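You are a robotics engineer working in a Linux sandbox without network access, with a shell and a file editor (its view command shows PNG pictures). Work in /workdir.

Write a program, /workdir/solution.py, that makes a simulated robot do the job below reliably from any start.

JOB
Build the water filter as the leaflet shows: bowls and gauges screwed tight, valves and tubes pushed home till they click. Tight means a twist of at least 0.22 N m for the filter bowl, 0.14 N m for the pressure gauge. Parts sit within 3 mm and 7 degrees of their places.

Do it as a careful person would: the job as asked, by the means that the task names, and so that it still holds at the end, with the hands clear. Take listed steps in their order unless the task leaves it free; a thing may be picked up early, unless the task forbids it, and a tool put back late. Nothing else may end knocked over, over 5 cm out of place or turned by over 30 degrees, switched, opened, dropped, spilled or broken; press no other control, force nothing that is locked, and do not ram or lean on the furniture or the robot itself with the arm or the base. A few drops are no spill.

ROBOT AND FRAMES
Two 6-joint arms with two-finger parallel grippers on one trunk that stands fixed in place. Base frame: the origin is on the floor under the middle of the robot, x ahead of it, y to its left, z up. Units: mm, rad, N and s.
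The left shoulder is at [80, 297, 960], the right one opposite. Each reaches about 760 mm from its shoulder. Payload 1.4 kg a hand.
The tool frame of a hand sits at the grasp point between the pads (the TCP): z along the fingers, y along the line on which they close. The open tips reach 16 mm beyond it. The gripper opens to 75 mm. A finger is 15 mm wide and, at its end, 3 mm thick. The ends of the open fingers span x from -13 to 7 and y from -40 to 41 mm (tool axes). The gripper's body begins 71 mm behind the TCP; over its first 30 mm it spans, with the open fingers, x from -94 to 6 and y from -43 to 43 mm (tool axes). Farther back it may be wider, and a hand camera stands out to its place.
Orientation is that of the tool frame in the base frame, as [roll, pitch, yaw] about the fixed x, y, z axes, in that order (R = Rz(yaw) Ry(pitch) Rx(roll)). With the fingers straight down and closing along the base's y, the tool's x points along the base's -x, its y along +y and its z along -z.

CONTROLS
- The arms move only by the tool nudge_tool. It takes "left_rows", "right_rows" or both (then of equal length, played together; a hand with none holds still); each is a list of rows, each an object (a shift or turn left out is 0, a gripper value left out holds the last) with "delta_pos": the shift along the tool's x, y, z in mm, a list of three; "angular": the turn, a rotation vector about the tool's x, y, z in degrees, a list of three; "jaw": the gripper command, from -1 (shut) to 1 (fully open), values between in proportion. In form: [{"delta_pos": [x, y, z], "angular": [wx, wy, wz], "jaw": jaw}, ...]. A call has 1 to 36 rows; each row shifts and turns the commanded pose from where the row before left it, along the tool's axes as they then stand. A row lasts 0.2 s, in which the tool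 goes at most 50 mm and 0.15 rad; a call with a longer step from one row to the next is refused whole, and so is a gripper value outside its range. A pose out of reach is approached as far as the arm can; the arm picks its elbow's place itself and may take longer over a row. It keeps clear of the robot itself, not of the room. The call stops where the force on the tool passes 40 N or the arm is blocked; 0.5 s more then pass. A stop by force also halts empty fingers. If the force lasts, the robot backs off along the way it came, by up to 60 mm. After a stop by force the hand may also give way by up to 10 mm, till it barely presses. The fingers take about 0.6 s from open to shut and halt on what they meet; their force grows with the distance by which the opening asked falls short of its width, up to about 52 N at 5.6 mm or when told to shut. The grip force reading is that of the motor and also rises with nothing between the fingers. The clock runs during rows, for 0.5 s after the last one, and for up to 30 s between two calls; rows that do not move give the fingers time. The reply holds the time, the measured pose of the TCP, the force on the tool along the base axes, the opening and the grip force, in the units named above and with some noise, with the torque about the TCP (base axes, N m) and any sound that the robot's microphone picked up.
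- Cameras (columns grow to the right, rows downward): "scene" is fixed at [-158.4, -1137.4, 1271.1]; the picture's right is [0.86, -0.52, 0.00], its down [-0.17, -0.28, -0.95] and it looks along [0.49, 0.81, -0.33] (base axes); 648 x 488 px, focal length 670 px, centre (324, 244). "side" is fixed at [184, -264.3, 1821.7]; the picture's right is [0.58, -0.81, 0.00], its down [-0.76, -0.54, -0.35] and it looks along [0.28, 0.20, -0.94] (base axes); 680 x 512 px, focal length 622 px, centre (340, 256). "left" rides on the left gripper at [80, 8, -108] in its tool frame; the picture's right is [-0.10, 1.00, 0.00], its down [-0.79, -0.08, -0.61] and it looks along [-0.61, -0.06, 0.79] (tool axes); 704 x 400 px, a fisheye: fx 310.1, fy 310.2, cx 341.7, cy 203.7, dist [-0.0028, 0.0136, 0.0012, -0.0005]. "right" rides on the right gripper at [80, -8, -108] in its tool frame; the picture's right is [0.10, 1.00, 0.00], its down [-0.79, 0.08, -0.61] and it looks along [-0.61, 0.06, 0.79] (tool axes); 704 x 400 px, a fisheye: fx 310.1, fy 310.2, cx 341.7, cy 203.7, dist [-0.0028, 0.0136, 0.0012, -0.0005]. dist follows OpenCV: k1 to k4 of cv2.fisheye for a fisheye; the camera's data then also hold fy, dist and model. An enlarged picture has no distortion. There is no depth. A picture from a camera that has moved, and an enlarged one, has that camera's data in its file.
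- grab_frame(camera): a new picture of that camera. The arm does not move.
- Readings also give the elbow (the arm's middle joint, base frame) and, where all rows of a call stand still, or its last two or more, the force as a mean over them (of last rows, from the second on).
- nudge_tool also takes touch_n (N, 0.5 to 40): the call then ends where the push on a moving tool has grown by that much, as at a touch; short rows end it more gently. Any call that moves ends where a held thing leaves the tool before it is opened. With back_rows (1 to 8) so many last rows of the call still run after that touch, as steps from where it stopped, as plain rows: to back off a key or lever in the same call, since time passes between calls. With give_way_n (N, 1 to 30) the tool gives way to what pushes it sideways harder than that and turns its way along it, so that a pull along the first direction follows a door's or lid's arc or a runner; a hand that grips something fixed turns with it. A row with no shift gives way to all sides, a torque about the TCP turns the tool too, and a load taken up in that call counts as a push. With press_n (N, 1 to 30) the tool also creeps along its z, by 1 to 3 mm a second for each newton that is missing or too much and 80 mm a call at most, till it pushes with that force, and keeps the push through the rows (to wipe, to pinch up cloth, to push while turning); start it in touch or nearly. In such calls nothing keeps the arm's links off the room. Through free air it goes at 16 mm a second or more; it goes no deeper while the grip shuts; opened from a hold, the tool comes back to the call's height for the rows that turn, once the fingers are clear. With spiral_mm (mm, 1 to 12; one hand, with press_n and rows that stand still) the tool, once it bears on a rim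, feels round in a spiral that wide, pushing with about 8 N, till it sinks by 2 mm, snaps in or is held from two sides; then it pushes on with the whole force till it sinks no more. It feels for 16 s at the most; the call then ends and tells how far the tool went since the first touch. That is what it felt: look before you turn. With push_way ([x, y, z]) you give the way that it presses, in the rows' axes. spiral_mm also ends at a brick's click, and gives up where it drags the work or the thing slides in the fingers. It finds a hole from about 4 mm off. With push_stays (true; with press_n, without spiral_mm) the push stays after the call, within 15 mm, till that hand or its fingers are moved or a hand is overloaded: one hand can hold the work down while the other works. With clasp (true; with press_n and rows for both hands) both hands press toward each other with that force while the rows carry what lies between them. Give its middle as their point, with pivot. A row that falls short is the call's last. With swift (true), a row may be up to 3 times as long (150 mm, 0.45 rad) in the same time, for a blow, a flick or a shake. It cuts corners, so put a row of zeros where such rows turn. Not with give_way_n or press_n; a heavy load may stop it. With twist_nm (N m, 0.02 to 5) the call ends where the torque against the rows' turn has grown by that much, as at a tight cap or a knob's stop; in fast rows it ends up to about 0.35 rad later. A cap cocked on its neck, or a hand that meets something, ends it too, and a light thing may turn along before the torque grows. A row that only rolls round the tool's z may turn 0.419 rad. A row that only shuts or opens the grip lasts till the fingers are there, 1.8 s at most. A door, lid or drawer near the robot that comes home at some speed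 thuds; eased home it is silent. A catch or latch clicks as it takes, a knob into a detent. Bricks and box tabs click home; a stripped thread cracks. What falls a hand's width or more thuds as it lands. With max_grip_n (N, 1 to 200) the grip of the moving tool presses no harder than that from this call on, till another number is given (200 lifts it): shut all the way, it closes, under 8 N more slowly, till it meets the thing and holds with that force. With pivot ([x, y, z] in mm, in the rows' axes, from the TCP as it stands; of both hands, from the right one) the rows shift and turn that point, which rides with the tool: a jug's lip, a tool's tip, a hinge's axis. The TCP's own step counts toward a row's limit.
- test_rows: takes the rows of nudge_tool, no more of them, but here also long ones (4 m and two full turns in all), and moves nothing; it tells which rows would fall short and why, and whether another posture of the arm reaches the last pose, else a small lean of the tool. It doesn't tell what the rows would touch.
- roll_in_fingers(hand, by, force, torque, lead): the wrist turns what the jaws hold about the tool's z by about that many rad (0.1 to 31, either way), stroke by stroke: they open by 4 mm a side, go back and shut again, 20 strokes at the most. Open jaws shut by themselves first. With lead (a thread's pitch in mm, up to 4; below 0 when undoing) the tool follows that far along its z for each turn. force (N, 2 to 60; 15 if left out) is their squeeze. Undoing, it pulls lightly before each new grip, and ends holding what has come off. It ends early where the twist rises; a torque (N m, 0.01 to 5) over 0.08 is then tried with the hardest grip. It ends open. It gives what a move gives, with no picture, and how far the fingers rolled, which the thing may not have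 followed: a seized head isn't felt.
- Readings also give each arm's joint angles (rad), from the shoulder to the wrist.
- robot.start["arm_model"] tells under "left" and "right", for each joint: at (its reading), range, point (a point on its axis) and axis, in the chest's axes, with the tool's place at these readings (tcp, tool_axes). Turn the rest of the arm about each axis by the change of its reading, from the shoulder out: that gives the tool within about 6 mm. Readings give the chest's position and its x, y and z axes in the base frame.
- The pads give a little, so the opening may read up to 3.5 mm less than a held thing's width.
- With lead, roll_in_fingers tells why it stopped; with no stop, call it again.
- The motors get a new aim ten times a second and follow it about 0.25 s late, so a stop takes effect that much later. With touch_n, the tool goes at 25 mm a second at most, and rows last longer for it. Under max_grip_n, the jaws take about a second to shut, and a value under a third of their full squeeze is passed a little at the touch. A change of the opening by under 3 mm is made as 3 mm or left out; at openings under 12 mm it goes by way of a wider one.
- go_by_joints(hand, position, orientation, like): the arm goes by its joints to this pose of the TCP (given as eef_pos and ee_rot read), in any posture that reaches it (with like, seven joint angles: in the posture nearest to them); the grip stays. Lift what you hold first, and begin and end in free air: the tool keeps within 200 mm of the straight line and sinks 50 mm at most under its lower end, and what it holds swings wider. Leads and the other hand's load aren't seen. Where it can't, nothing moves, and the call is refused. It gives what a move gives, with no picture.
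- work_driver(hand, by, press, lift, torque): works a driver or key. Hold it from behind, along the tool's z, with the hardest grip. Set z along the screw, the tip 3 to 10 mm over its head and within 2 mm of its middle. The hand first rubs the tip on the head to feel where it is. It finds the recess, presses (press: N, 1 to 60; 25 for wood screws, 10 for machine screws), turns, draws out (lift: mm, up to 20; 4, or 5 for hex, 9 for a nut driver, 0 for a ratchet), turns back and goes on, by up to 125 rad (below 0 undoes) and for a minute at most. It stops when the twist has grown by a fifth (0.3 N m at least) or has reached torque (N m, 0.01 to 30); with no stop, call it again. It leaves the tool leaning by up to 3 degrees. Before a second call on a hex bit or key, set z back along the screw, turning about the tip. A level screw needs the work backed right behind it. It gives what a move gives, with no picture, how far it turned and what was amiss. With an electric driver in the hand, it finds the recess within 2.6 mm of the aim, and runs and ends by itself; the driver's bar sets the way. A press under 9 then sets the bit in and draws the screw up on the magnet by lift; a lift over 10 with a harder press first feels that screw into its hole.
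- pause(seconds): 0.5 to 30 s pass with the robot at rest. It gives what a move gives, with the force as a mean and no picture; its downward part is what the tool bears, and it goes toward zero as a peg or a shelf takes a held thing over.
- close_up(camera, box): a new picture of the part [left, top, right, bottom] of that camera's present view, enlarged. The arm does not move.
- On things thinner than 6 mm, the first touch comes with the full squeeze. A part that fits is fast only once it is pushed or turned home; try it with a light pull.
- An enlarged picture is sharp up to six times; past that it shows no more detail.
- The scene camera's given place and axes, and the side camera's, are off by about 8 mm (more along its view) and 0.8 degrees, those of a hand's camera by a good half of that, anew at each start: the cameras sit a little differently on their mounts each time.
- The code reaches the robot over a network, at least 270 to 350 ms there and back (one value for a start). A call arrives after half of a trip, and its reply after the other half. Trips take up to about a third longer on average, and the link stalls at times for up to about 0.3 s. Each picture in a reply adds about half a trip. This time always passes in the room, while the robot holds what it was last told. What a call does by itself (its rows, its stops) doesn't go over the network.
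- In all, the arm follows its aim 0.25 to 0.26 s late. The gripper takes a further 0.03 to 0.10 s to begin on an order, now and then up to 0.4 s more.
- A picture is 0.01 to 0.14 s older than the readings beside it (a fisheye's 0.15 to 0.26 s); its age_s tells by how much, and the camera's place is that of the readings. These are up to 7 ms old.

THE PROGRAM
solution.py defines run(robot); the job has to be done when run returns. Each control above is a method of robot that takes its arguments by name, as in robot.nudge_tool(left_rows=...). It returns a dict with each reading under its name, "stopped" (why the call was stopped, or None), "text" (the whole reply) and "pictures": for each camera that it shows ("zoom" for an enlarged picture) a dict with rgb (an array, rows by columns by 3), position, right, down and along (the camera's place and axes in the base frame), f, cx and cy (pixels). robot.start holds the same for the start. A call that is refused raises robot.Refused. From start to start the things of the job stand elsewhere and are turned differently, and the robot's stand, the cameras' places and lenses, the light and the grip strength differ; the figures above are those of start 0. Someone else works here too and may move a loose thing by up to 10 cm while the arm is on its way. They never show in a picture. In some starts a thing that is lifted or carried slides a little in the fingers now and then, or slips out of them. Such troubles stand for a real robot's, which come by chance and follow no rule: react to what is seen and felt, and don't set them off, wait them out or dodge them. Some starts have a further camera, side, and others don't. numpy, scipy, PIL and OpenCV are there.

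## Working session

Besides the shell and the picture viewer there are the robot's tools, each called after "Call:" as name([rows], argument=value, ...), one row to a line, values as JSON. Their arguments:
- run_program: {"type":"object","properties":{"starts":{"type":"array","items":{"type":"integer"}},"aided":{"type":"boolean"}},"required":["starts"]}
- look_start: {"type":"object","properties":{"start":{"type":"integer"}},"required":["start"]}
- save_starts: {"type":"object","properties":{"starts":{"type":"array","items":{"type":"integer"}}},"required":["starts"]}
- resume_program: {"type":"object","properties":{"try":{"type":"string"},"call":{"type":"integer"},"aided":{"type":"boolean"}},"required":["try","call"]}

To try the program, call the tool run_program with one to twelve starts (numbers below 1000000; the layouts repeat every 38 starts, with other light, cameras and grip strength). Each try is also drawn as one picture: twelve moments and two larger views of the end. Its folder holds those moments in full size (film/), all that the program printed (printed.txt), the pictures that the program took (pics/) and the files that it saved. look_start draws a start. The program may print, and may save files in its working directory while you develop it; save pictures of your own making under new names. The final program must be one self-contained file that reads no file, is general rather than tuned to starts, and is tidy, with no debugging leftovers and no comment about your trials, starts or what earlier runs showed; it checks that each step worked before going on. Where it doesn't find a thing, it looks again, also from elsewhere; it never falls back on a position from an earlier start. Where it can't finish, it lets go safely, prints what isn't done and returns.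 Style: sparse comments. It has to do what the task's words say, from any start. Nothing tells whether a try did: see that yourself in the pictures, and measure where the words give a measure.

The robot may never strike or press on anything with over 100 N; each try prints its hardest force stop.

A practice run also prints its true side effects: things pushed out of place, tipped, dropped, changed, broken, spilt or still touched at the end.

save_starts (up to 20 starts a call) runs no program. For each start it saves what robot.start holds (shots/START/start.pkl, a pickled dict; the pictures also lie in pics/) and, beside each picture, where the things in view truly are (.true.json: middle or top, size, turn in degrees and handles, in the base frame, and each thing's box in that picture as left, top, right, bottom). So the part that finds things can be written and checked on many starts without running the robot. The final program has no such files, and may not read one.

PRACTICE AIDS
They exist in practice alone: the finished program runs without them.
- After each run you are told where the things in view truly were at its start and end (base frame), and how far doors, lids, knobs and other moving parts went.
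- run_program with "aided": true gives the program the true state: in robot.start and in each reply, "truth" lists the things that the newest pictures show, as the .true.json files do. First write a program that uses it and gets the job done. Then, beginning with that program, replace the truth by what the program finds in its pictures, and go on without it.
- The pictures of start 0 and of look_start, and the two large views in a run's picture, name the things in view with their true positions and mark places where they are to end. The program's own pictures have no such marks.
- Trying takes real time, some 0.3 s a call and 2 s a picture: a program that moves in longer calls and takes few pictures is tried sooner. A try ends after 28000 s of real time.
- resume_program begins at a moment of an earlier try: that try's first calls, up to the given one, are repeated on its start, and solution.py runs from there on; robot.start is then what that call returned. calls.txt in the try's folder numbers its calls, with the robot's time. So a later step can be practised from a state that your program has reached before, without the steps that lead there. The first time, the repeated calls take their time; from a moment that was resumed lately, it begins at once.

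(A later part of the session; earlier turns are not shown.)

```bash
cd /workdir; cat dev/p8_job.py dev/hooks.py; cat dev/lg.sh dev/tr.sh dev/sub.py dev/build.sh dev/devsol.sh; sed -n 48,66p dev/p5_bench.py
```

```text
# ---------------------------------------------------------------- the job

# where to try a fitting: along the camera's line of sight, which is known least well, and across it
TRIES = [(0, 0), (0, 0), (1.6, 0), (-1.6, 0), (0.8, 1.3), (-0.8, -1.3), (3, 0), (-3, 0), (-0.8, 1.3), (0.8, -1.3), (4.4, 0), (-4.4, 0)]
# pitch, grip force, and the rise of the twist (N m) that counts as tight
THREADS = {BOWL: (3.0, 28.0, 0.26), GAUGE: (1.67, 20.0, 0.16)}


class Job(Hands):
    """Puts each part into its seat."""

    def __init__(self, robot):
        super().__init__(robot)
        self.steps = steps()

    def enter(self, arm, seat, goal):
        """Lowers the held part into its fitting; where it lands on the rim, it is tried a little aside."""
        depth = min(seat.entry - seat.free, 7)
        for k, (along, across) in enumerate(TRIES):
            if k % 4 == 0:
                arm.settle(shift(z=seat.lift) @ goal @ inv(arm.load[1]), 4.0)
                self.measure_grip(arm)
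                if seat.kind is BOWL:
                    self.align(arm, shift(z=seat.lift - 5) @ goal)
            self.align(arm, shift(z=seat.entry + 7) @ goal)
            sight = unit((goal - arm.camera(arm.x))[:3, 3] * [1, 1, 0])
            aim = shift(*(along * sight + across * np.cross(Z, sight))) @ goal
            arm.hover(arm.load[1][:3, 3], aim[:3, 3] + (seat.entry + 2.5) * Z, 0.8)
            self.lower(arm, aim, seat.entry - depth - 2, 1)
            arm.relax()
            self.look_over(arm, goal[:3, 3])
            off = between(goal, self.held(arm))
            if off[2] < seat.entry - 0.6 * depth and norm(off[:2]) < 4 + abs(along) and norm(off[3:5]) < 8 * DEG:
                return
            arm.line(shift(z=seat.entry + 6 - off[2]) @ arm.T)
        raise Trouble(f'the {seat.kind.name} does not go in')

    def push(self, arm, force):
        """Bears straight down on the held part, and eases off again."""
        lead, ramp = arm.lead(arm.q, arm.load[1][:3, 3], force), np.linspace(0, 1, int(force / 3) + 3)
        return arm.play([arm.q + u * lead for u in (*ramp[1:], 1, 1, 1, *ramp[-2::-1], 0)], free=False)

    def fit_gasket(self, arm, seat, goal):
        self.enter(arm, seat, goal)
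        self.lower(arm, goal, seat.drop - 2)
        self.let_go(arm)

    def fit_cartridge(self, arm, seat, goal):
        self.enter(arm, seat, goal)
        self.lower(arm, goal, -3)
        self.push(arm, 6.0)
        self.let_go(arm)

    def fit_plug(self, arm, seat, goal):
        """A valve or a tube is pushed ever harder till it clicks."""
        self.enter(arm, seat, goal)
        clicks = arm.clicks
        self.lower(arm, goal, seat.free - 1)
        for force in (6, 12, 17, 22, 27, 32, 36):
            self.push(arm, force)
            if arm.clicks > clicks:
                seat.begun.fast = True
                return self.let_go(arm)
        raise Trouble(f'the {seat.kind.name} does not click')

    def fit_threaded(self, arm, seat, goal):
        self.enter(arm, seat, goal)
        self.lower(arm, goal, seat.free - 1)
        self.let_go(arm)
        seat.begun.T, seat.strokes = shift(z=seat.free) @ seat.T, []

    def tighten(self, seat, part):
        """Takes a new hold of a part that stands on its thread, and screws it down."""
        arm, grasp, angle = Planner(self, part).wrench(part.T)
        self.use(arm)
        self.travel(arm, arm.joints(part.T @ grasp @ shift(z=-STANDOFF)), part.kind.widths.min() + SPARE + 2)
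        self.fix(arm, self.look_seat(arm, part), part.centre)
        self.reach_in(arm, part.T @ grasp)
        tight, needed = 0, THREADS[part.kind][2]
        for _ in np.arange(0, 6.5, angle / (2 * np.pi)):
            turns, twist = self.stroke(arm, seat, grasp, angle)
            tight += turns > 2.4 and twist > np.median([t for n, t in seat.strokes if n <= 2.4]) + needed
            if tight == 2:
                arm.line(arm.T @ shift(z=-STANDOFF))
                return arm
            arm.follow([arm.joints(part.T @ rz(-a) @ grasp) for a in np.linspace(angle, 0, 7)[1:]], 30.0)
            arm.settle(part.T @ grasp, 2.0)
        raise Trouble(f'the {part.kind.name} does not get tight')

    def stroke(self, arm, seat, grasp, angle):
        """Grips, turns and opens again; the pads slip once the part is well tight. Returns the turns so far and the twist."""
        part, (pitch, force, _), turns = seat.begun, THREADS[seat.kind], seat.turns + angle / (2 * np.pi)
        axis = apply(inv(grasp), grasp[2, 3] * Z)
        arm.grip(force * np.clip(1 + 0.3 * (turns - 3.6), 1, 1.5))
        if abs(arm.gap - part.kind.widths.min()) > 6:
            raise Trouble(f'the fingers missed the {part.kind.name}')
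        way = [arm.joints(shift(z=-pitch * a / (2 * np.pi)) @ part.T @ rz(-a) @ grasp) for a in np.linspace(0, angle, 7)[1:]]
        aims = [q + arm.lead(q, axis, 2.5) for q in arm.paced(way, 20.0)]
        stopped = arm.play([*aims, aims[-1]], free=False)
        twist = arm.twist(axis)
        arm.relax()
        arm.relax(part.kind.widths.min() + SPARE + 2)
        if stopped:
            raise Trouble(f'the hand was stopped while turning the {part.kind.name}')
        part.T = shift(z=-min(pitch * angle / (2 * np.pi), part.T[2, 3] - seat.T[2, 3])) @ part.T
        seat.strokes.append((turns, twist))
        return turns, twist

    def look_seat(self, arm, part):
        ends = [(0, np.clip(part.centre[1] + y, -180, 180), DECK) for y in (-110, 110)]
        return arm.look(np.vstack([corners(part.centre, part.radius + 10), ends]))

    def check(self, arm, seat, part, high=0.0):
        """Whether the part is seen in its seat, or up to so high above it. If not, it is noted as it was seen, or as lost."""
        seen = None
        for turn in range(4):
            part.T = shift(z=high / 2) @ seat.T
            if turn or norm(arm.T[:3, 3] - part.centre) > 200:
                self.face(arm, part.centre, 240, 0.3 + turn)
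            view = self.look_seat(arm, part)
            if self.fix(arm, view, part.centre):
                view.contrast, prior = 0.01, spread([2.5, 2.5, 2.5 + high / 3], 3) * (1 if turn < 2 else 8)
                fit = view.fit([part], self.bodies(part) + arm.own(), part.centre, spun(prior, part.kind, part.T))
                if fit.share > 0.55 and fit.count > 25:
                    seen, rise = motion(fit.step, part.centre) @ part.T, np.clip(fit.step[2], -high / 2, high / 2)
                    if norm(fit.step[:3] - rise * Z) < 3 and norm(fit.step[3:]) < 6 * DEG:
                        part.T = shift(z=rise) @ part.T
                        return True
        part.home, part.T = seat.T, seen
        return False

    def choose(self, seat):
        self.survey()
        for part in sorted((p for p in self.placed(seat.kind) if not p.fitted), key=lambda p: norm(p.centre - seat.T[:3, 3])):
            with contextlib.suppress(Trouble):
                return part, Planner(self, part).plan(seat)
        raise Trouble(f'no {seat.kind.name} can be taken')

    def place(self, seat):
        """Takes a part to the seat, by way of rests on the bench if need be. Returns the arm that did it."""
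        fit = (self.fit_gasket if seat.kind is GASKET else self.fit_cartridge if seat.kind in CARTRIDGES
               else self.fit_threaded if seat.kind in THREADS else self.fit_plug)
        for _ in range(8):
            part, move = self.choose(seat)
            if self.refresh(move.arm, part):
                self.take(move.arm, part, move.grip, move.heading)
                if move.last:
                    seat.begun = part
                    self.bring(move.arm, shift(z=seat.lift) @ move.goal)
                    fit(move.arm, seat, move.goal)
                    return move.arm
                self.put_down(move.arm, move.goal)
        raise Trouble('too many moves')

    def stays(self, arm, seat):
        """Whether an earlier try has left a part at the seat that need not be taken out again."""
        part, threaded = seat.begun, seat.kind in THREADS
        if not part or norm(((part.home if part.T is None else part.T) - seat.T)[:2, 3]) > 20:
            return False
        sound = part.fast or (seat.turns < 6 if threaded else seat.kind not in VALVES + TUBES)
        return self.check(arm, seat, part, seat.free * threaded) and sound

    def fill(self, seat):
        arm = self.arms[int(seat.T[1, 3] < 0)]
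        if not self.stays(arm, seat):
            arm = self.place(seat)
        if seat.kind in THREADS:
            arm = self.tighten(seat, seat.begun)
        if not self.check(arm, seat, seat.begun):
            raise Trouble(f'the {seat.kind.name} is not in its seat')
        seat.part, seat.begun.fitted = seat.begun, True
        for arm in self.arms:
            arm.snags = []

    def withdraw(self):
        """Puts down what a hand holds, and takes the hands off the work."""
        for arm in self.arms:
            arm.snags.append(arm.T)
            with contextlib.suppress(Trouble, self.robot.Refused):
                if arm.load:
                    arm.relax()
                    self.lift(arm)
                    self.put_down(arm, Planner(self, arm.load[0]).spare(arm))
            with contextlib.suppress(Trouble, self.robot.Refused):
                if not arm.load:
                    self.back_off(arm)

    def attempt(self, work, *arguments):
        try:
            work(*arguments)
            return True
        except (Trouble, self.robot.Refused) as trouble:
            print(f'Trying again: {trouble}.')
            self.withdraw()
            return False

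    def build(self):
        if not all(any(self.attempt(self.calibrate, arm) for _ in range(3)) for arm in self.arms):
            return
        self.survey()
        self.find_furniture()
        self.surveyed = True
        for step in self.steps:
            for _, seat in itertools.product(range(8), step):
                if not seat.part:
                    self.attempt(self.fill, seat)
            if not all(seat.part for seat in step):
                return

    def park(self):
        for arm in self.arms:
            if arm.load:
                self.let_go(arm)
            self.travel(arm, self.rest_pose(arm))


def run(robot):
    job = Job(robot)
    job.build()
    any(job.attempt(job.park) for _ in range(3))
    left = [seat.kind.name for step in job.steps for seat in step if not seat.part]
    print('Not fitted: ' + ', '.join(left) + '.' if left else 'The water filter is built.')
import dv, os, time, pickle, functools
from dv import *
class S: out=None; n=0; calls=0; t0=time.time(); sim=0; truth=None; M=None; pic=None; fits=[]; quiet=False; lastview=None; bench=None
def say(*a): print(f'[{S.calls:4d} {time.time()-S.t0:5.0f}s]',*a,flush=True,file=S.out)
def d6(d): return (np.asarray(d)/[1,1,1,DEG,DEG,DEG]).round(1)
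S.known=[]; S.active=None
def watch():
    if S.M is None or S.bench is None: return
    p=S.active; here=None
    if p is not None:
        a=next((a for a in S.bench.arms if a.load and a.load[0] is p),None)
        here=apply(a.T@a.load[1] if a else p.T if p.T is not None else p.home,p.middle)
    for t in S.truth:
        c=np.array(t['centre'])-S.M
        old=min((k for k in S.known if k[0]==t['name']),key=lambda k:norm(k[1]-c),default=None)
        if old is not None and norm(old[1]-c)>30: old=None
        if here is not None and p.kind.name in t['name'] and norm(c-here)<35:
            S.known=[k for k in S.known if k is not old]; continue
        if old is None: S.known.append([t['name'],c,t['yaw'],t.get('tilt',0)]); continue
        dy=(t['yaw']-old[2]+180)%360-180
        if norm(old[1]-c)>1.9 or abs(dy)>1.5 or abs(t.get('tilt',0)-old[3])>2:
            say('   NUDGED',t['name'],old[1],'by',c-old[1],'yaw',dy,'tilt',t.get('tilt')); old[1:]=c,t['yaw'],t.get('tilt',0)
class Spy:
    def __init__(s,robot):
        S.out=open('log.txt','a'); s.r=robot; s.start=robot.start; s.Refused=robot.Refused; os.makedirs('rec',exist_ok=True); s.took(robot.start)
    def took(s,r):
        if 'truth' in r:
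            S.truth=r['truth']
            g=[t['centre'] for t in r['truth'] if 'gasket' in t['name']]
            if S.M is None and len(g)==3: S.M=np.mean(g,0)*[1,1,0]+[150,0,740]
            watch()
    def __getattr__(s,name):
        def call(**kw):
            r=getattr(s.r,name)(**kw); S.calls+=1; s.took(r)
            if r.get('stopped'): say('   STOP',name,str(r['stopped'])[:200])
            snd=[l for l in r.get('text','').splitlines() if l and not l.startswith(('left','right','time','chest','stop')) and name!='close_up']
            if snd: say('   TEXT',snd,{k:v for k,v in r.items() if not k.startswith(('left','right','time','chest','text','pictures','truth','stopped'))})
            S.last=r
            if name=='close_up': S.pic=r['pictures']['zoom']
            return r
        return call
@(lambda f:(setattr(Arm,'play',(lambda old:lambda *a,**k:f(old,*a,**k))(Arm.play)),f)[1])
def _trace(old,a,path,gap=None,free=True,**k):
    T0=a.T
    try: return old(a,path,gap,free,**k)
    finally:
        T=a.T; G=a.frames(path[-1])[-1]; b=S.bench; who=sys._getframe(2).f_code.co_name
        fr=sys._getframe(2); names=[]
        while fr and len(names)<3:
            if '/p' in fr.f_code.co_filename[-20:]: names.append(fr.f_code.co_name)
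            fr=fr.f_back
        room=clearance(*a.balls(a.q[None]),b.bodies(S.active),-10)[0] if b else 0
        with open('trace.txt','a') as f: print(S.calls,a.name[0],'<'.join(names),len(path),'at',T[:3,3].round(1),'moved',d6(between(T0,T)),'short',d6(between(T,G)),rel(a),'room %.1f'%room,'q',a.q.round(2),file=f)
def flush():
    if S.lastview is None: return
    v,meta=S.lastview; S.lastview=None
    meta['fits']=S.fits; S.fits=[]; meta['T1']=v.T; meta['balance']=v.balance
    pickle.dump(meta,open(f'rec/{meta["n"]:04d}.pkl','wb'))
def hook(cls,name):
    def deco(f):
        old=getattr(cls,name); setattr(cls,name,lambda *a,**k: f(old,*a,**k)); return f
    return deco
@hook(Arm,'look')
def _(old,arm,*a,**k):
    flush(); v=old(arm,*a,**k); p=S.pic
    S.lastview=v,dict(n=S.calls,pic={k:x for k,x in p.items() if k!='rgb'},jpg=cv2.imencode('.jpg',p['rgb'][:,:,::-1],[cv2.IMWRITE_JPEG_QUALITY,96,cv2.IMWRITE_JPEG_SAMPLING_FACTOR,cv2.IMWRITE_JPEG_SAMPLING_FACTOR_444])[1],
        T0=v.T,hand=arm.name,tool=arm.T,gap=arm.gap,truth=S.truth,M=S.M,q=arm.q,x=arm.x,P=arm.P,parts=[(q.kind.name,q.T,q.fitted) for q in S.bench.parts] if S.bench else None)
    return v
@hook(View,'fit')
def _(old,v,bodies,others,pivot,prior,*a,**k):
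    F=old(v,bodies,others,pivot,prior,*a,**k)
    P,s,pa,pb=v.edges([b.at(motion(F.step,pivot)@b.T) for b in bodies],others)
    name=next((k.name for k in KINDS if k.solids is bodies[0].solids),'manifold' if bodies[0].solids is MANIFOLD.solids else 'other')
    if len(P):
        off,like,n=v.offsets(P,s,pa,pb,3); S.fits.append((name,F.share,F.count,v.pixel(P).astype(np.float32),(abs(off)<1.3+v.f/1500)&(like>0.35)))
    if not S.quiet: say(f'      fit {name} share {F.share:.2f} n {F.count} step',d6(F.step),'sd',d6(np.sqrt(np.diag(prior))),f'f {v.f:.0f}')
    return F
KINDS=[GASKET,BOWL,GAUGE,*CARTRIDGES,*VALVES,*TUBES]
def compare(part):
    if S.truth is None or S.M is None or part.T is None: return ''
    c=apply(part.T,[0,0,part.kind.height/2]); ts=[t for t in S.truth if part.kind.name in t['name']]
    if not ts: return 'no truth'
    t=min(ts,key=lambda t:norm(np.array(t['centre'])-S.M-c))
    return f"err {(c-(np.array(t['centre'])-S.M)).round(1)} yaw {np.arctan2(part.T[1,2],part.T[0,2])/DEG:.0f}/{t['yaw']} tilt {np.arccos(np.clip(part.T[2,2],-1,1))/DEG:.1f}/{t['tilt']}"
@hook(Bench,'see')
def _(old,b,arm,view,part,*a,**k):
    r=old(b,arm,view,part,*a,**k); say('   see',part.kind.name,r,(part.centre.round(1),compare(part)) if r else ''); return r
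@hook(Bench,'__init__')
def _(old,b,*a): old(b,*a); S.bench=b
@hook(Bench,'route')
def _(old,b,*a):
    t=time.time(); r=old(b,*a)
    if time.time()-t>0.5 or len(r)>1: say('   route',len(r),f'{time.time()-t:.1f}s')
    return r
def state(arm): return ' '.join(f'{n} {(arm.x[s]/([1,1,1,DEG,DEG,DEG] if n in("base","mount") else DEG)).round(2)}' for n,s in dict(base=BASE,off=OFFSET,sag=SAG,lash=LASH,mount=MOUNT).items())
import io
REG=[*KINDS,*[k.solids for k in KINDS],*[k.hull for k in KINDS],MANIFOLD,LEAFLET.solids,LEAFLET.hull,RACK.solids,HOLDER.solids]
def save(b):
    class P(pickle.Pickler):
        def persistent_id(s,o):
            if isinstance(o,Spy): return -1
            return next((i for i,r in enumerate(REG) if r is o),None) if isinstance(o,(list,Body)) else None
    for a in b.arms: a.reply={k:v for k,v in a.reply.items() if k!='pictures'}
    with open(f'state{S.calls:04d}.pkl','wb') as f: P(f).dump((b,S.calls,S.M))
def restore(path,robot=None):
    class U(pickle.Unpickler):
        def persistent_load(s,i): return robot if i==-1 else REG[i]
    b,S.calls,S.M=U(open(path,'rb')).load(); S.bench=b
    for p in b.parts:
        Body.__init__(p,p.kind.solids,p.T,p.kind.hull)
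        if not hasattr(p,'home'): p.home=p.kind.rests[0]
        if not hasattr(p,'fast'): p.fast=False
    for a in b.arms:
        if not hasattr(a,'snags'): a.snags=[]
        if not hasattr(a,'borne'): a.borne=a.squeeze=0
    for s in sum(getattr(b,'steps',[]),[]):
        if not hasattr(s,'strokes'): s.strokes,s.begun=[],s.part
    if not hasattr(b,'surveyed'):
        b.surveyed=True; b.steps=steps()
        for a in b.arms: a.clicks=0
        for st in b.steps:
            for s in st: s.part=next((p for p in b.parts if p.fitted and p.kind is s.kind and norm(p.T[:3,3]-s.T[:3,3])<9),None)
    return b

def resume(robot,run):
    spy=Spy(robot); b=restore(run if run.endswith('.pkl') else sorted(glob.glob(f'/workdir/runs/{run}*/state*.pkl'))[-1],spy)
    b.__class__=globals().get('Job',Hands); return b
def rel(arm):
    r=arm.reply; n=arm.name
    return f"F {np.round(r[n+'_contact_force'],1)} M {np.round(r[n+'_torque'],2)} gap {r[n+'_finger_gap']:.1f} grip {r[n+'_grasp_force']:.1f}"
def held(arm):
    p,G=arm.load; T=arm.T@G; q=Part(p.kind); q.T=T
    return f'held at {T[:3,3].round(1)} lean {(T[:2,2]/DEG).round(1)} '+compare(q)
def snap(arm,points):
    v=arm.look(points); return v

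@hook(Arm,'grip')
def _(old,arm,*a,**k):
    r=old(arm,*a,**k); say('   grip',rel(arm)); return r
@hook(Arm,'settle')
def _(old,arm,goal,tol=1.0,point=(0,0,0),*a,**k):
    n=S.calls; r=old(arm,goal,tol,point,*a,**k)
    if S.calls>n and not S.quiet: say(f'      settle {S.calls-n} calls tol {tol} left',d6(between(arm.T@shift(*point),goal@shift(*point))))
    return r
@hook(Hands,'see_held')
def _(old,b,arm,*a,**k):
    r=old(b,arm,*a,**k); say('   see_held',r,held(arm)); return r

def truth_of(b,arm,part):
    if S.truth is None: return ''
    c=part.centre if part.T is not None else apply(arm.T@arm.load[1],part.middle)
    ts=[t for t in S.truth if part.kind.name in t['name']]
    if not ts: return 'no truth'
    t=min(ts,key=lambda t:norm(np.array(t['centre'])-S.M-c)); return f"TRUE {np.array(t['centre'])-S.M} yaw {t['yaw']} tilt {t['tilt']}"

def old_state(b):
    for a in b.arms: a.x[2]+=1.0
    for p in b.parts:
        if p.T is not None: p.T=shift(z=1.0)@p.T
@hook(Planner,'plan')
def _(old,p,seat):
    t=time.time(); m=old(p,seat); k=p.kind
    say(f'plan {k.name} at {p.part.centre.round()} c{m.cost:.1f} {m.arm.name} h{k.levels[m.grip]:.0f} t{k.tilts[m.grip]/DEG:.0f} {m.heading/DEG:.0f}','seat' if m.last else f'rest {m.goal[:3,3].round()} {m.goal[2,2]:.0f}',f'{time.time()-t:.1f}s'); return m
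@hook(Arm,'hover')
def _(old,arm,point,goal,tol):
    n=S.calls; r=old(arm,point,goal,tol); d=apply(arm.T,point)-goal
    if tol<1 or S.calls-n>4: say(f'   hover {S.calls-n} calls tol {tol} left',d.round(1),f'el {arm.q[2]:.2f}')
    return r
@hook(Hands,'lower')
def _(old,b,arm,goal,h,*a):
    r=old(b,arm,goal,h,*a); say(f'   lower to {h:.1f} got',(b.held(arm)[:3,3]-goal[:3,3]).round(1),rel(arm)); return r
@hook(Arm,'twist')
def _(old,arm,*a):
    r=old(arm,*a); say(f'   twist {r:.2f}',rel(arm)); return r
@hook(Job,'check')
def _(old,b,arm,seat,part,*a):
    r=old(b,arm,seat,part,*a); q=Part(part.kind); q.T=seat.T
    say('check',part.kind.name,r,None if part.T is None else d6(between(seat.T,part.T)),truth_of(b,arm,q),'want',apply(seat.T,[0,0,part.kind.height/2])); return r
@hook(Job,'fill')
def _(old,b,seat):
    try: return old(b,seat)
    finally: save(b)
def feet(name):
    return [(np.round(np.array(t['centre'][:2])-S.M[:2]).tolist(),t['foot_top_z'][0]-740,t['yaw'],t['tilt']) for t in S.truth if name in t['name'] and t['foot_top_z'][0]>760 and np.hypot(*(np.array(t['centre'][:2])-S.M[:2]))<200]

@hook(Job,'push')
def _(old,b,arm,f):
    r=old(b,arm,f); say('   push',f,'z %.1f'%b.held(arm)[2,3],rel(arm)); return r
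@hook(Job,'attempt')
def _(old,b,work,*a):
    def w(*a):
        try: return work(*a)
        except Exception as t: say('TROUBLE',type(t).__name__,t); raise
    r=old(b,w,*a)
    if not r: save(b)
    return r
@hook(Job,'find_furniture')
def _(old,b):
    old(b); b.surveyed=True; say('surveyed; lost',[p.kind.name for p in b.lost()]); save(b)
@hook(Hands,'put_down')
def _(old,b,arm,T):
    p=arm.load[0]; old(b,arm,T); say('put',p.kind.name,p.centre.round(1)); save(b)
@hook(Job,'enter')
def _(old,b,arm,seat,goal):
    n=S.calls; save(b); old(b,arm,seat,goal); say('entered',seat.kind.name,S.calls-n,'calls')
def carry_on(b):
    try:
        for step in b.steps:
            for _, seat in itertools.product(range(8), step):
                if not seat.part: b.attempt(b.fill, seat)
            if not all(seat.part for seat in step): break
        b.attempt(b.park); say('LEFT',[s.kind.name for st in b.steps for s in st if not s.part])
    except Abort: pass
    finally: flush()
def whole(robot):
    S.quiet=True
    try: dv.run(Spy(robot)); say('LEFT',[s.kind.name for st in S.bench.steps for s in st if not s.part])
    except Abort: pass
    finally: flush()

@hook(Hands,'take')
def _(old,b,arm,part,*a):
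    S.active=part; return old(b,arm,part,*a)

@hook(Planner,'wrench')
def _(old,p,T):
    t=time.time(); a,g,s=old(p,T); say(f'wrench {a.name} z',g[:3,2].round(2),f'span {s/DEG:.0f} {time.time()-t:.1f}s'); return a,g,s

@hook(Job,'choose')
def _(old,b,seat):
    try: r=old(b,seat); S.none=0; return r
    except Trouble:
        S.none=getattr(S,'none',0)+1
        if S.none>=2: say('ABORT'); save(b); raise Abort()
        raise
class Abort(Exception): pass
#!/bin/bash
# lg.sh RUN [grep-args]: short log
for d in /workdir/runs/$1*; do echo "== $d"; sed -n '/plan /,$p' $d/log.txt | grep -v "TEXT \['stops so\|   see [a-z ]*True\|route\|fit " | grep -E "${2:-.}" | sed 's/held at//; s/yaw [-0-9./]* //; s/  */ /g' | cut -c1-${3:-150}; done
#!/bin/bash
awk -v a=$2 -v b=$3 '$1>=a && $1<=b' /workdir/runs/$1/trace.txt | sed 's/  */ /g; s/\[ /[/g; s/ q \[.*//; s/M \[[^]]*\]//' | cut -c1-210
def sub(f,a,b,n=1):
    s=open(f).read(); assert s.count(a)>=1,(f,a); open(f,'w').write(s.replace(a,b) if n==0 else s.replace(a,b,n))
def cut(f,a,b,new):
    s=open(f).read(); i=s.index(a); j=s.index(b,i+1) if b else len(s); open(f,'w').write(s[:i]+new+s[j:])
#!/bin/bash
cat /workdir/dev/p[0-8]*.py > /workdir/solution.py; wc -l /workdir/solution.py
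#!/bin/bash
cat > /workdir/solution.py <<'F'
import sys
sys.path.insert(0,'/workdir/dev')
from hooks import *
def run(robot): whole(robot)
F
            best = np.argsort(-score)[:300]
            poses += list(shift(x[keep][best], y[keep][best]) @ T)
            scores += list(score[best] / sum(max(probe[-2], 0) for probe in kind.probes))
    chosen = []
    for k in np.argsort(scores)[::-1][:3000]:
        if scores[k] < 0.22 or len(chosen) == count:
            break
        here = apply(poses[k], kind.middle)
        if all(norm(apply(T, kind.middle) - here) > 0.6 * kind.radius for T in chosen):
            chosen.append(poses[k])
    return chosen


def looseness(kind, T, mm):
    """How a resting part may be off: mostly along the bench, and turned if that shows."""
    spin = 0.01 if kind.round and abs(T[2, 2]) > 0.7 else min(1.5 * mm, 10)
    return spread([mm, mm, 0.4 + mm / 15], [0.3 + mm / 15, 0.3 + mm / 15, spin])
```

```bash
cd /workdir; cat dev/p1_vision.py
```

```text
# ---------------------------------------------------------------- shapes

# log(red / green), log(blue / green), log(brightness)
PAINT = {k: np.array(v) for k, v in dict(
    white=(0, 0, 5.25), steel=(0, 0.02, 4.6), grey=(-0.01, 0.04, 4.9), dark=(0, 0, 3.5), bench=(0.2, -0.23, 4.55),
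    wood=(0.16, -0.27, 4.9), blue=(-0.25, 0.45, 4.15), azure=(-0.42, 0.6, 4.35), red=(1.05, -0.15, 4.1),
    rubber=(0.82, -0.17, 4.4), green=(-0.66, -0.48, 3.9), copper=(0.53, -0.57, 4.25), brass=(0.2, -0.61, 4.6),
    glass=(-0.04, 0.08, 4.35), case=(0.12, -0.19, 4.2), nut=(0.36, -0.95, 3.9),
    paper=(0.03, -0.04, 4.8), any=(0.08, -0.09, 4.6)).items()}
WEIGHT, SHADE, FAINT = np.array([1, 1, 0.25], np.float32), (0.1, -0.05), 0.2


class Rod:
    """A cylinder or ring along z; seen tells how plainly its edges show."""

    def __init__(self, r, z0, z1, paint, at=(0, 0), bore=0.0, seen=1):
        self.r, self.z0, self.z1, self.bore, self.seen = r, z0, z1, bore, seen
        self.at, self.paint = np.array([*at, 0.0]), PAINT[paint]
        self.middle, self.radius = self.at + Z * (z0 + z1) / 2, np.hypot(r, (z1 - z0) / 2)

    def hit(self, eye, rays):
        o = eye - self.at
        a = rays[:, 0] ** 2 + rays[:, 1] ** 2 + 1e-12
        mid = -(rays[:, :2] @ o[:2]) / a
        miss = o[:2] @ o[:2] - a * mid ** 2
        half = np.sqrt(np.maximum(self.r ** 2 - miss, 0) / a)
        ends = (np.array([[self.z0], [self.z1]]) - o[2]) / (rays[:, 2] + 1e-12)
        near, far = np.maximum(mid - half, ends.min(0)), np.minimum(mid + half, ends.max(0))
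        if self.bore:
            half = np.sqrt(np.maximum(self.bore ** 2 - miss, 0) / a)
            near = np.where(abs(near - mid) < half, mid + half, near)
        return np.where((near < far) & (near > 0), near, np.inf)

    def outline(self, eye, step):
        """Points on edges that may show, with their tangents and outward directions."""
        parts = []
        for r, side in ((self.r, 1), (self.bore, -1)):
            if r:
                a = np.linspace(0, 2 * np.pi, int(np.clip(6.3 * r / step, 16, 72)), endpoint=False)
                out = np.c_[np.cos(a), np.sin(a), 0 * a]
                parts += [np.c_[self.at + r * out + z * Z, np.cross(Z, out), side * out] for z in (self.z0, self.z1)]
        o, length = eye - self.at, self.z1 - self.z0
        if norm(o[:2]) > self.r and length > 3:
            n = int(np.clip(length / step, 4, 30))
            z = self.z0 + (np.arange(n)[:, None] + 0.5) / n * length
            for side in (1, -1):
                a = np.arctan2(o[1], o[0]) + side * np.arccos(self.r / norm(o[:2]))
                out = np.array([np.cos(a), np.sin(a), 0])
                parts.append(np.c_[self.at + self.r * out + z * Z, np.tile(np.r_[Z, out], (n, 1))])
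        return np.vstack(parts)

    def gap(self, p):
        a = np.hypot(p[..., 0] - self.at[0], p[..., 1] - self.at[1]) - self.r
        b = np.maximum(self.z0 - p[..., 2], p[..., 2] - self.z1)
        return np.hypot(np.maximum(a, 0), np.maximum(b, 0)) + np.minimum(np.maximum(a, b), 0)


class Block:
    """A convex solid given by its corners."""

    def __init__(self, corners, paint, seen=1):
        c = self.corners = np.array(corners, float)
        hull = ConvexHull(c)
        self.planes = np.unique(hull.equations.round(5), axis=0)
        self.paint, self.seen, self.edges = PAINT[paint], seen, []
        self.middle = c.mean(0)
        self.radius = norm(c - self.middle).max()
        for i, others in enumerate(hull.neighbors):
            for k, j in enumerate(others):
                m, n = hull.equations[[i, j], :3]
                if i < j and m @ n < 0.9999:
                    self.edges.append((*c[np.delete(hull.simplices[i], k)], m, n))

    def hit(self, eye, rays):
        rate = rays @ self.planes[:, :3].T + 1e-12
        t = -(self.planes @ np.r_[eye, 1]) / rate
        near, far = np.where(rate < 0, t, -np.inf).max(1), np.where(rate > 0, t, np.inf).min(1)
        return np.where((near < far) & (near > 0), near, np.inf)

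    def outline(self, eye, step):
        parts = [np.zeros((0, 9))]
        for a, b, m, n in self.edges:
            if ((eye - a) @ m) * ((eye - a) @ n) < 0:
                k = int(np.clip(norm(b - a) / step, 2, 40))
                u = (np.arange(k)[:, None] + 0.5) / k
                parts.append(np.c_[a + u * (b - a), np.tile(np.r_[unit(b - a), m + n], (k, 1))])
        return np.vstack(parts)

    def gap(self, p):
        return (p @ self.planes[:, :3].T + self.planes[:, 3]).max(-1)


def box(x, y, z, paint, seen=1):
    return Block(list(itertools.product(x, y, z)), paint, seen)


class Body:
    """Solids that share one pose; the hull is what must not be touched."""

    def __init__(self, solids, T=None, hull=None):
        self.solids, self.T, self.hull = solids, T, hull or solids
        self.middle = np.mean([s.middle for s in self.hull], 0)
        self.radius = max(norm(s.middle - self.middle) + s.radius for s in self.hull)

    def at(self, T):
        return Body(self.solids, T, self.hull)

    @property
    def centre(self):
        return apply(self.T, self.middle)

    def gap(self, points):
        p = apply(inv(self.T), points)
        return np.min([s.gap(p) for s in self.hull], 0)


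def cast(eye, rays, bodies, ground='bench'):
    """Distance and paint of what each ray meets first, and whether it passes through glass."""
    depth = np.where(rays[:, 2] < 0, (-5 - eye[2]) / np.minimum(rays[:, 2], -1e-6), 1e6)
    end = eye + rays * depth[:, None]
    inside = (end[:, :1] > BENCH_X[0]) & (end[:, :1] < BENCH_X[1]) & (abs(end[:, 1:2]) < BENCH_Y[1])
    paint, glass, depth = np.where(inside, PAINT[ground], PAINT['any']), np.full(len(rays), np.inf), depth + 30
    for body in bodies:
        v = body.centre - eye
        some = np.flatnonzero(v @ v - (rays @ v) ** 2 < body.radius ** 2)
        if len(some):
            o, d = apply(inv(body.T), eye), rays[some] @ body.T[:3, :3]
            for solid in body.solids:
                t = solid.hit(o, d)
                if solid.paint is PAINT['glass']:
                    glass[some] = np.minimum(glass[some], t)
                else:
                    nearer = t < depth[some]
                    depth[some[nearer]], paint[some[nearer]] = t[nearer], solid.paint
    return depth, paint, glass < depth


# ---------------------------------------------------------------- seeing

def tint(rgb):
    v = np.log(rgb + np.float32(8))
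    return np.stack([v[..., 0] - v[..., 1], v[..., 2] - v[..., 1], (v[..., 0] + v[..., 1] + v[..., 2]) / 3], -1)


def sample(image, uv):
    uv = np.ascontiguousarray(uv, np.float32)
    return cv2.remap(image, uv, None, cv2.INTER_LINEAR, borderMode=cv2.BORDER_REPLICATE)


def hue_miss(seen, paint):
    """Squared distance of tints from a paint, whose colour may fade in the shade."""
    a, b = (seen[..., k] - paint[..., k] for k in (0, 1))
    u, v = (SHADE[k] - paint[..., k] for k in (0, 1))
    fade = np.clip((a * u + b * v) / (u * u + v * v), 0, np.clip(paint[..., 2] - seen[..., 2], 0, 0.65))
    return (a - fade * u) ** 2 + (b - fade * v) ** 2


def likeness(inner, outer, paint, behind):
    """How well (0 to 1) the tints on both sides of an edge fit the expected ones."""
    want, got = ((paint - behind) * WEIGHT).astype(np.float32), (inner - outer) * WEIGHT
    along = np.einsum('...i,...i->...', got, want)
    size = np.sqrt(np.einsum('...i,...i->...', got, got)) + 1e-6
    full, slack = norm(want), (0.14 + 0.3 * norm(paint[..., :2])) ** 2
    # between like paints any step will do
    way = np.where(full < FAINT, 0.7, np.clip(along / (full * size + 1e-9), 0, 1))
    return way * np.minimum(size / (0.55 * np.maximum(full, 0.06)), 1) * np.exp(-hue_miss(inner, paint) / (2 * slack))


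def closeness(seen, paint):
    """How well (0 to 1) tints suit a paint."""
    slack = 0.09 + 0.25 * norm(paint[..., :2])
    return np.exp(-hue_miss(seen, paint) / (2 * slack ** 2) - (seen[..., 2] - paint[..., 2]) ** 2 / 0.9).astype(np.float32)


class Fit:
    """A pose change about a pivot, the share and number of edge points that agree, and its information."""

    def __init__(self, step=np.zeros(6), share=0.0, count=0, info=np.zeros((6, 6)), pull=np.zeros(6)):
        self.step, self.share, self.count, self.info, self.pull = step, share, count, info, pull
        self.strain = step @ (pull - info @ step)


class View:
    """An undistorted picture and the pose of its camera."""

    def __init__(self, picture, T, balance=1.0, ground='bench'):
        self.ground, self.contrast = ground, FAINT
        self.f, self.centre, self.T = picture['f'], np.array([picture['cx'], picture['cy']]), T
        self.rgb, self.balance = cv2.GaussianBlur(picture['rgb'].astype(np.float32), (0, 0), 0.8), 1.0
        self.size = np.array(self.rgb.shape[1::-1])
        self.recolour(balance)

    def recolour(self, gains):
        self.rgb, self.balance = self.rgb * np.float32(gains), self.balance * gains
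        self.tint = tint(self.rgb)

    def pixel(self, points):
        p = apply(inv(self.T), points)
        return self.centre + self.f * p[..., :2] / np.maximum(p[..., 2:], 1.0)

    def shows(self, uv, border=4):
        return np.all((uv > border) & (uv < self.size - 1 - border), -1)

    def rays(self, uv):
        d = (np.asarray(uv, float) - self.centre) / self.f
        return unit(np.concatenate([d, np.ones_like(d[..., :1])], -1) @ self.T[:3, :3].T)

    def on_level(self, uv, z):
        d = self.rays(uv)
        return self.T[:3, 3] + d * (z - self.T[2, 3]) / np.minimum(d[..., 2:], -1e-3)

    def edges(self, bodies, others, spacing=6):
        """The bodies' visible edges: points, outward directions, their paint and the paint behind."""
        eye, rows = self.T[:3, 3], [np.zeros((0, 13))]
        for body in bodies:
            o, R = apply(inv(body.T), eye), body.T[:3, :3]
            for solid in body.solids:
                if solid.seen:
                    e = solid.outline(o, spacing * norm(o - solid.middle) / self.f)
                    rows.append(np.c_[apply(body.T, e[:, :3]), e[:, 3:6] @ R.T, e[:, 6:] @ R.T,
                                      np.tile([*solid.paint, solid.seen], (len(e), 1))])
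        rows = np.vstack(rows)
        points, tangent, out, paint, seen = np.split(rows[self.shows(self.pixel(rows[:, :3]))], [3, 6, 9, 12], 1)
        far = norm(points - eye)
        side = unit(np.cross(points - eye, tangent))
        side *= np.sign(np.sum(side * out, 1))[:, None]
        beside = points + side * np.maximum(0.5, 1.5 * far / self.f)[:, None]
        rays = unit(np.vstack([beside, points - 0.002 * side]) - eye)
        depth, behind, veiled = cast(eye, rays, [*bodies, *others], self.ground)
        depth, behind, veiled = depth.reshape(2, -1), behind[:len(points)], veiled.reshape(2, -1, 1)
        behind = np.where(veiled[0], 0.3 * behind + 0.7 * PAINT['glass'], behind)
        keep = (depth[0] > far - 4) & (depth[1] > far - 3) & ~veiled[1, :, 0] & (norm((paint - behind) * WEIGHT * seen) > self.contrast)
        return points[keep], side[keep], paint[keep], behind[keep]

    def flow(self, points, pivot):
        """Pixel motion of points for small pose changes about the pivot."""
        R = self.T[:3, :3]
        p = (points - self.T[:3, 3]) @ R
        A = (R.T[:2] - p[:, :2, None] / p[:, 2, None, None] * R.T[2]) * (self.f / p[:, 2, None, None])
        return np.concatenate([A, np.cross((points - pivot)[:, None], A)], 2)

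    def match(self, uv, normal, paint, behind, width):
        inner, outer = sample(self.tint, uv - width * normal), sample(self.tint, uv + width * normal)
        return likeness(inner, outer, paint, behind) * self.shows(uv, 1)

    def search(self, bodies, others, pivot, prior):
        """A coarse pose change, found by sampling the prior and narrowing down."""
        points, side, paint, behind = self.edges(bodies, others)
        if len(points) < 10:
            return np.zeros(6)
        rng = np.random.default_rng(0)
        some = rng.permutation(len(points))[:160]
        points, side, paint, behind = points[some], side[some], paint[some], behind[some]
        uv, J = self.pixel(points), self.flow(points, pivot)
        normal = unit(self.pixel(points + 0.1 * side) - uv)
        root = np.linalg.cholesky(prior + 1e-12 * np.eye(6))
        reach = np.sqrt(np.mean(np.sum((J @ root) ** 2, 2)))
        best, scale, count = np.zeros((1, 6)), 1.2, 2500
        while True:
            tries = np.vstack([best, best[rng.integers(len(best), size=count)]
                               + scale * rng.standard_normal((count, 6)) @ root.T])
            at = uv + (tries @ J.reshape(-1, 6).T).reshape(len(tries), -1, 2)
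            score = self.match(at, normal, paint, behind, np.clip(0.4 * reach * scale, 2.5, 10)).mean(1)
            score -= 0.002 * np.sum(np.linalg.solve(root, tries.T) ** 2, 0)
            best, scale, count = tries[np.argsort(-score)[:12]], scale * 0.55, 600
            if reach * scale < 1.5:
                return best[0]

    def offsets(self, points, side, paint, behind, reach):
        """How far (pixels, outward) the picture's edges lie from the expected ones, and how alike they are."""
        uv = self.pixel(points)
        normal = unit(self.pixel(points + 0.1 * side) - uv)
        s = np.arange(-reach - 4, reach + 4.1)
        line, along = uv[:, None] + s[:, None] * normal[:, None], normal[:, None, ::-1] * [1, -1]
        rgb = sum(sample(self.rgb, line + k * along) for k in (-1, 0, 1)) / 3
        t = tint(rgb)
        like = likeness(t[:, 1:-7], t[:, 7:-1], paint[:, None], behind[:, None])
        slope = rgb[:, 2:] - rgb[:, :-2]
        sharp = norm((t[:, 5:-3] - t[:, 3:-5]) * WEIGHT)
        k = np.argmax(like ** 2 * np.sqrt(sharp) * np.exp(-0.5 * (s[4:-4] / reach) ** 2), 1)
        i = np.arange(len(k))
        near = k[:, None] + np.arange(7)
        rise = np.einsum('nkc,nc->nk', slope[i[:, None], near], rgb[i, k + 7] - rgb[i, k + 1])
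        rise = np.maximum(rise - 0.35 * rise.max(1, keepdims=True), 0) + 1e-9
        return np.sum(rise * s[near + 1], 1) / rise.sum(1), like[i, k], normal

    def agreement(self, body, others):
        """How many of the body's edge points should show, and how many do."""
        edges = self.edges([body], others, 3)
        if len(edges[0]) == 0:
            return 0, 0.0
        off, like, _ = self.offsets(*edges, 4)
        return len(off), np.sum(np.minimum(2 * like, 1) * np.exp(-off ** 2 / 6))

    def cover(self, body, others):
        """What share of the body is in view, and how well the colours there suit it."""
        eye, u = self.T[:3, 3], np.linspace(-1, 1, 44)
        ahead = unit(body.centre - eye)
        side = unit(np.cross(ahead, self.T[:3, 1]))
        points = body.centre + body.radius * np.c_[*grid(u, u)] @ [side, np.cross(ahead, side)]
        rays, uv = unit(points - eye), self.pixel(points)
        (own, paint, glass), bare = cast(eye, rays, [body]), cast(eye, rays, [])[0]
        depth, _, veiled = cast(eye, rays, others)
        whole = (own < bare) & ~glass
        shown = whole & (own < depth + 3) & ~veiled & self.shows(uv)
        if shown.sum() < 10:
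            return 0.0, 0.0
        return shown.sum() / whole.sum(), np.minimum(1.5 * closeness(sample(self.tint, uv[None, shown])[0], paint[shown]), 1).mean()

    def unexplained(self, bodies):
        """Where (0 to 1) the picture shows something else than these bodies."""
        seen = self.tint[2::4, 2::4]
        v, u = grid(*(2 + 4.0 * np.arange(n) for n in seen.shape[:2]))
        eye, rays = self.T[:3, 3], self.rays(np.c_[u, v])
        depth, paint, _ = cast(eye, rays, bodies)
        known = (depth < cast(eye, rays, [])[0]) * np.minimum(2 * closeness(seen.reshape(-1, 3), paint), 1)
        return cv2.resize(1 - cv2.dilate(known.reshape(seen.shape[:2]), np.ones((3, 3))), tuple(self.size))

    def fit(self, bodies, others, pivot, prior):
        """The common pose change that lays the bodies' edges onto the picture's."""
        d = self.search(bodies, others, pivot, prior)
        stiff = inv(prior + 1e-12 * np.eye(6))
        for reach in (9, 6, 4, 3):
            change = motion(d, pivot)
            points, side, paint, behind = self.edges([b.at(change @ b.T) for b in bodies], others)
            if len(points) < 10:
                return Fit()
            off, like, normal = self.offsets(points, side, paint, behind, reach)
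            J = np.einsum('ni,nij->nj', normal, self.flow(points, pivot + d[:3]))
            step, swell = np.zeros(6), 0.0
            for soft in np.maximum(reach * np.array([0.6, 0.4, 0.25, 0.2]), 0.7):
                w = (like > 0.25) * like / (1 + ((off - J @ step - swell) / soft) ** 2) ** 2 / 2.0
                # all edges may also seem a little swollen or shrunk
                share = w / (w.sum() + 1 / 0.3 ** 2)
                A = w[:, None] * J - np.outer(share, w @ J)
                step = np.linalg.solve(A.T @ J + stiff, A.T @ off - stiff @ d)
                swell = share @ (off - J @ step)
            d = d + step
        good = (abs(off - J @ step - swell) < 1.3 + 0.2 * self.f / norm(points - self.T[:3, 3])) & (like > 0.35)
        return Fit(d, good.mean(), int(good.sum()), A.T @ J, (A.T @ J + stiff) @ d)
```

```bash
cd /workdir; ls runs | tail -25; ls runs/047_start39; grep -n "STOP" runs/047_start39/log.txt | cut -c1-200 | head -20; diff bak/dev_c/p7_hand.py dev/p7_hand.py | head -150
```

```text
042_start38
042_start39
042_start42
042_start43
043_start39
044_start42
045_start42
046_start38
046_start39
046_start40
046_start41
046_start42
046_start44
046_start45
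046_start46
047_start38
047_start39
047_start40
047_start41
047_start42
047_start44
047_start45
047_start46
047_start47
047_start48
calls.txt
film
film.png
log.txt
pics
printed.txt
rec
solution.py
state0079.pkl
state0094.pkl
state0099.pkl
state0109.pkl
state0110.pkl
state0112.pkl
state0126.pkl
state0134.pkl
state0142.pkl
state0157.pkl
state0184.pkl
state0195.pkl
state0197.pkl
state0210.pkl
state0232.pkl
state0235.pkl
state0371.pkl
state0373.pkl
state0472.pkl
state0474.pkl
state0600.pkl
state0603.pkl
state0732.pkl
state0734.pkl
state0834.pkl
state0836.pkl
state0972.pkl
state0974.pkl
state1107.pkl
state1110.pkl
state1209.pkl
state1211.pkl
state1345.pkl
state1347.pkl
state1471.pkl
state1474.pkl
state1573.pkl
state1575.pkl
state1579.pkl
state1610.pkl
state1613.pkl
state1713.pkl
state1715.pkl
state1748.pkl
state1750.pkl
state1849.pkl
state1851.pkl
state1883.pkl
state1886.pkl
trace.txt
29:[ 104   247s]    STOP nudge_tool stopped in row 7 (left hand): the force on the tool passed its limit at 52 N (the readings are from after the stop); the commanded pose is now the measured one
30:[ 107   252s]    STOP nudge_tool stopped in row 2 (left hand): the force on the tool passed its limit at 241 N (the readings are from after the stop); the commanded pose is now the measured one
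31:[ 108   253s]    STOP nudge_tool stopped in row 3 (left hand): the force on the tool passed its limit at 40 N (the readings are from after the stop); the commanded pose is now the measured one
32:[ 109   253s]    STOP nudge_tool stopped in row 2 (left hand): the force on the tool passed its limit at 53 N (the readings are from after the stop); the commanded pose is now the measured one
34:[ 110   257s]    STOP nudge_tool stopped in row 3 (left hand): the force on the tool passed its limit at 72 N (the readings are from after the stop); the commanded pose is now the measured one
36:[ 111   258s]    STOP nudge_tool stopped in row 3 (left hand): the force on the tool passed its limit at 48 N (the readings are from after the stop); the commanded pose is now the measured one
37:[ 112   259s]    STOP nudge_tool stopped in row 2 (left hand): the force on the tool passed its limit at 110 N (the readings are from after the stop); the commanded pose is now the measured one
51:[ 133   305s]    STOP nudge_tool stopped in row 9 (left hand): the force on the tool passed its limit at 40 N (the readings are from after the stop); the commanded pose is now the measured one
102:[ 232   489s]    STOP nudge_tool stopped in row 3 (left hand): the held thing left the tool; the commanded pose is now the measured one
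111:[ 371   833s]    STOP nudge_tool stopped in row 5 (left hand): the held thing left the tool; the commanded pose is now the measured one
122:[ 600  1359s]    STOP nudge_tool stopped in row 6 (left hand): the held thing left the tool; the commanded pose is now the measured one
132:[ 732  1654s]    STOP nudge_tool stopped in row 6 (right hand): the held thing left the tool; the commanded pose is now the measured one
144:[ 972  2112s]    STOP nudge_tool stopped in row 6 (left hand): the held thing left the tool; the commanded pose is now the measured one
154:[1107  2382s]    STOP nudge_tool stopped in row 1 (left hand): the held thing left the tool; the commanded pose is now the measured one
166:[1345  2814s]    STOP nudge_tool stopped in row 4 (left hand): the held thing left the tool; the commanded pose is now the measured one
175:[1471  3066s]    STOP nudge_tool stopped in row 6 (left hand): the held thing left the tool; the commanded pose is now the measured one
187:[1610  3328s]    STOP nudge_tool stopped in row 6 (left hand): the held thing left the tool; the commanded pose is now the measured one
199:[1748  3592s]    STOP nudge_tool stopped in row 5 (right hand): the held thing left the tool; the commanded pose is now the measured one
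209:[1883  3853s]    STOP nudge_tool stopped in row 6 (left hand): the held thing left the tool; the commanded pose is now the measured one
26c26
<         kind, grasp, back = part.kind, part.kind.grasps[grip, heading], shift(z=-STANDOFF)
---
>         kind, grasp, back = part.kind, rz(heading) @ part.kind.grasps[grip, 0], shift(z=-STANDOFF)
33c33
<             if not self.see(arm, view, part, [part.T] if part.sure else alike(kind, part.T, view.T[:3, 3])):
---
>             if not self.see(arm, view, part, [part.T] if part.sure else alike(kind, part.T, view.T[:3, 3]), 0.36):
40,45c40
<         arm.grip(kind.force)
<         if kind is GASKET and arm.gap > 41:
<             # the fingertips have met the rack
<             arm.relax(kind.widths[grip] + SPARE)
<             arm.settle(shift(z=3) @ part.T @ grasp, 1.2)
<             arm.grip(kind.force)
---
>         arm.grip(kind.force, kind.shut)
48c43
<         if not kind.widths[grip] * (0.5 if kind is GASKET else 0.95) - 4 < arm.gap < kind.widths[grip] + 4:
---
>         if not (kind.shut or 0.95 * kind.widths[grip]) - 4 < arm.gap < kind.widths[grip] + 4:
51,52c46
<         if arm.line(shift(z=30) @ arm.T):
<             raise Trouble(f'the {kind.name} did not come up')
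---
>         self.lift(arm, self.held(arm)[2, 3] + 1)
54a49,60
> 
>     def lift(self, arm, least=0.0):
>         """Raises the held part straight up, clear of the manifold's fittings. One that will not come is let go."""
>         part, (x, y, z) = arm.load[0], self.held(arm)[:3, 3]
>         clear = (100 + 50 * (part.kind is BOWL)) * (MANIFOLD.gap([x, y, 10]) < 0)
>         if z < max(clear, least):
>             part.fast = bool(arm.line(shift(z=30) @ arm.T, free=False) or self.held(arm)[2, 3] < z + 13)
>             if part.fast:
>                 self.let_go(arm)
>                 raise Trouble(f'the {part.kind.name} does not come up')
>         if self.held(arm)[2, 3] < clear:
>             arm.line(shift(z=clear - self.held(arm)[2, 3]) @ arm.T)
```

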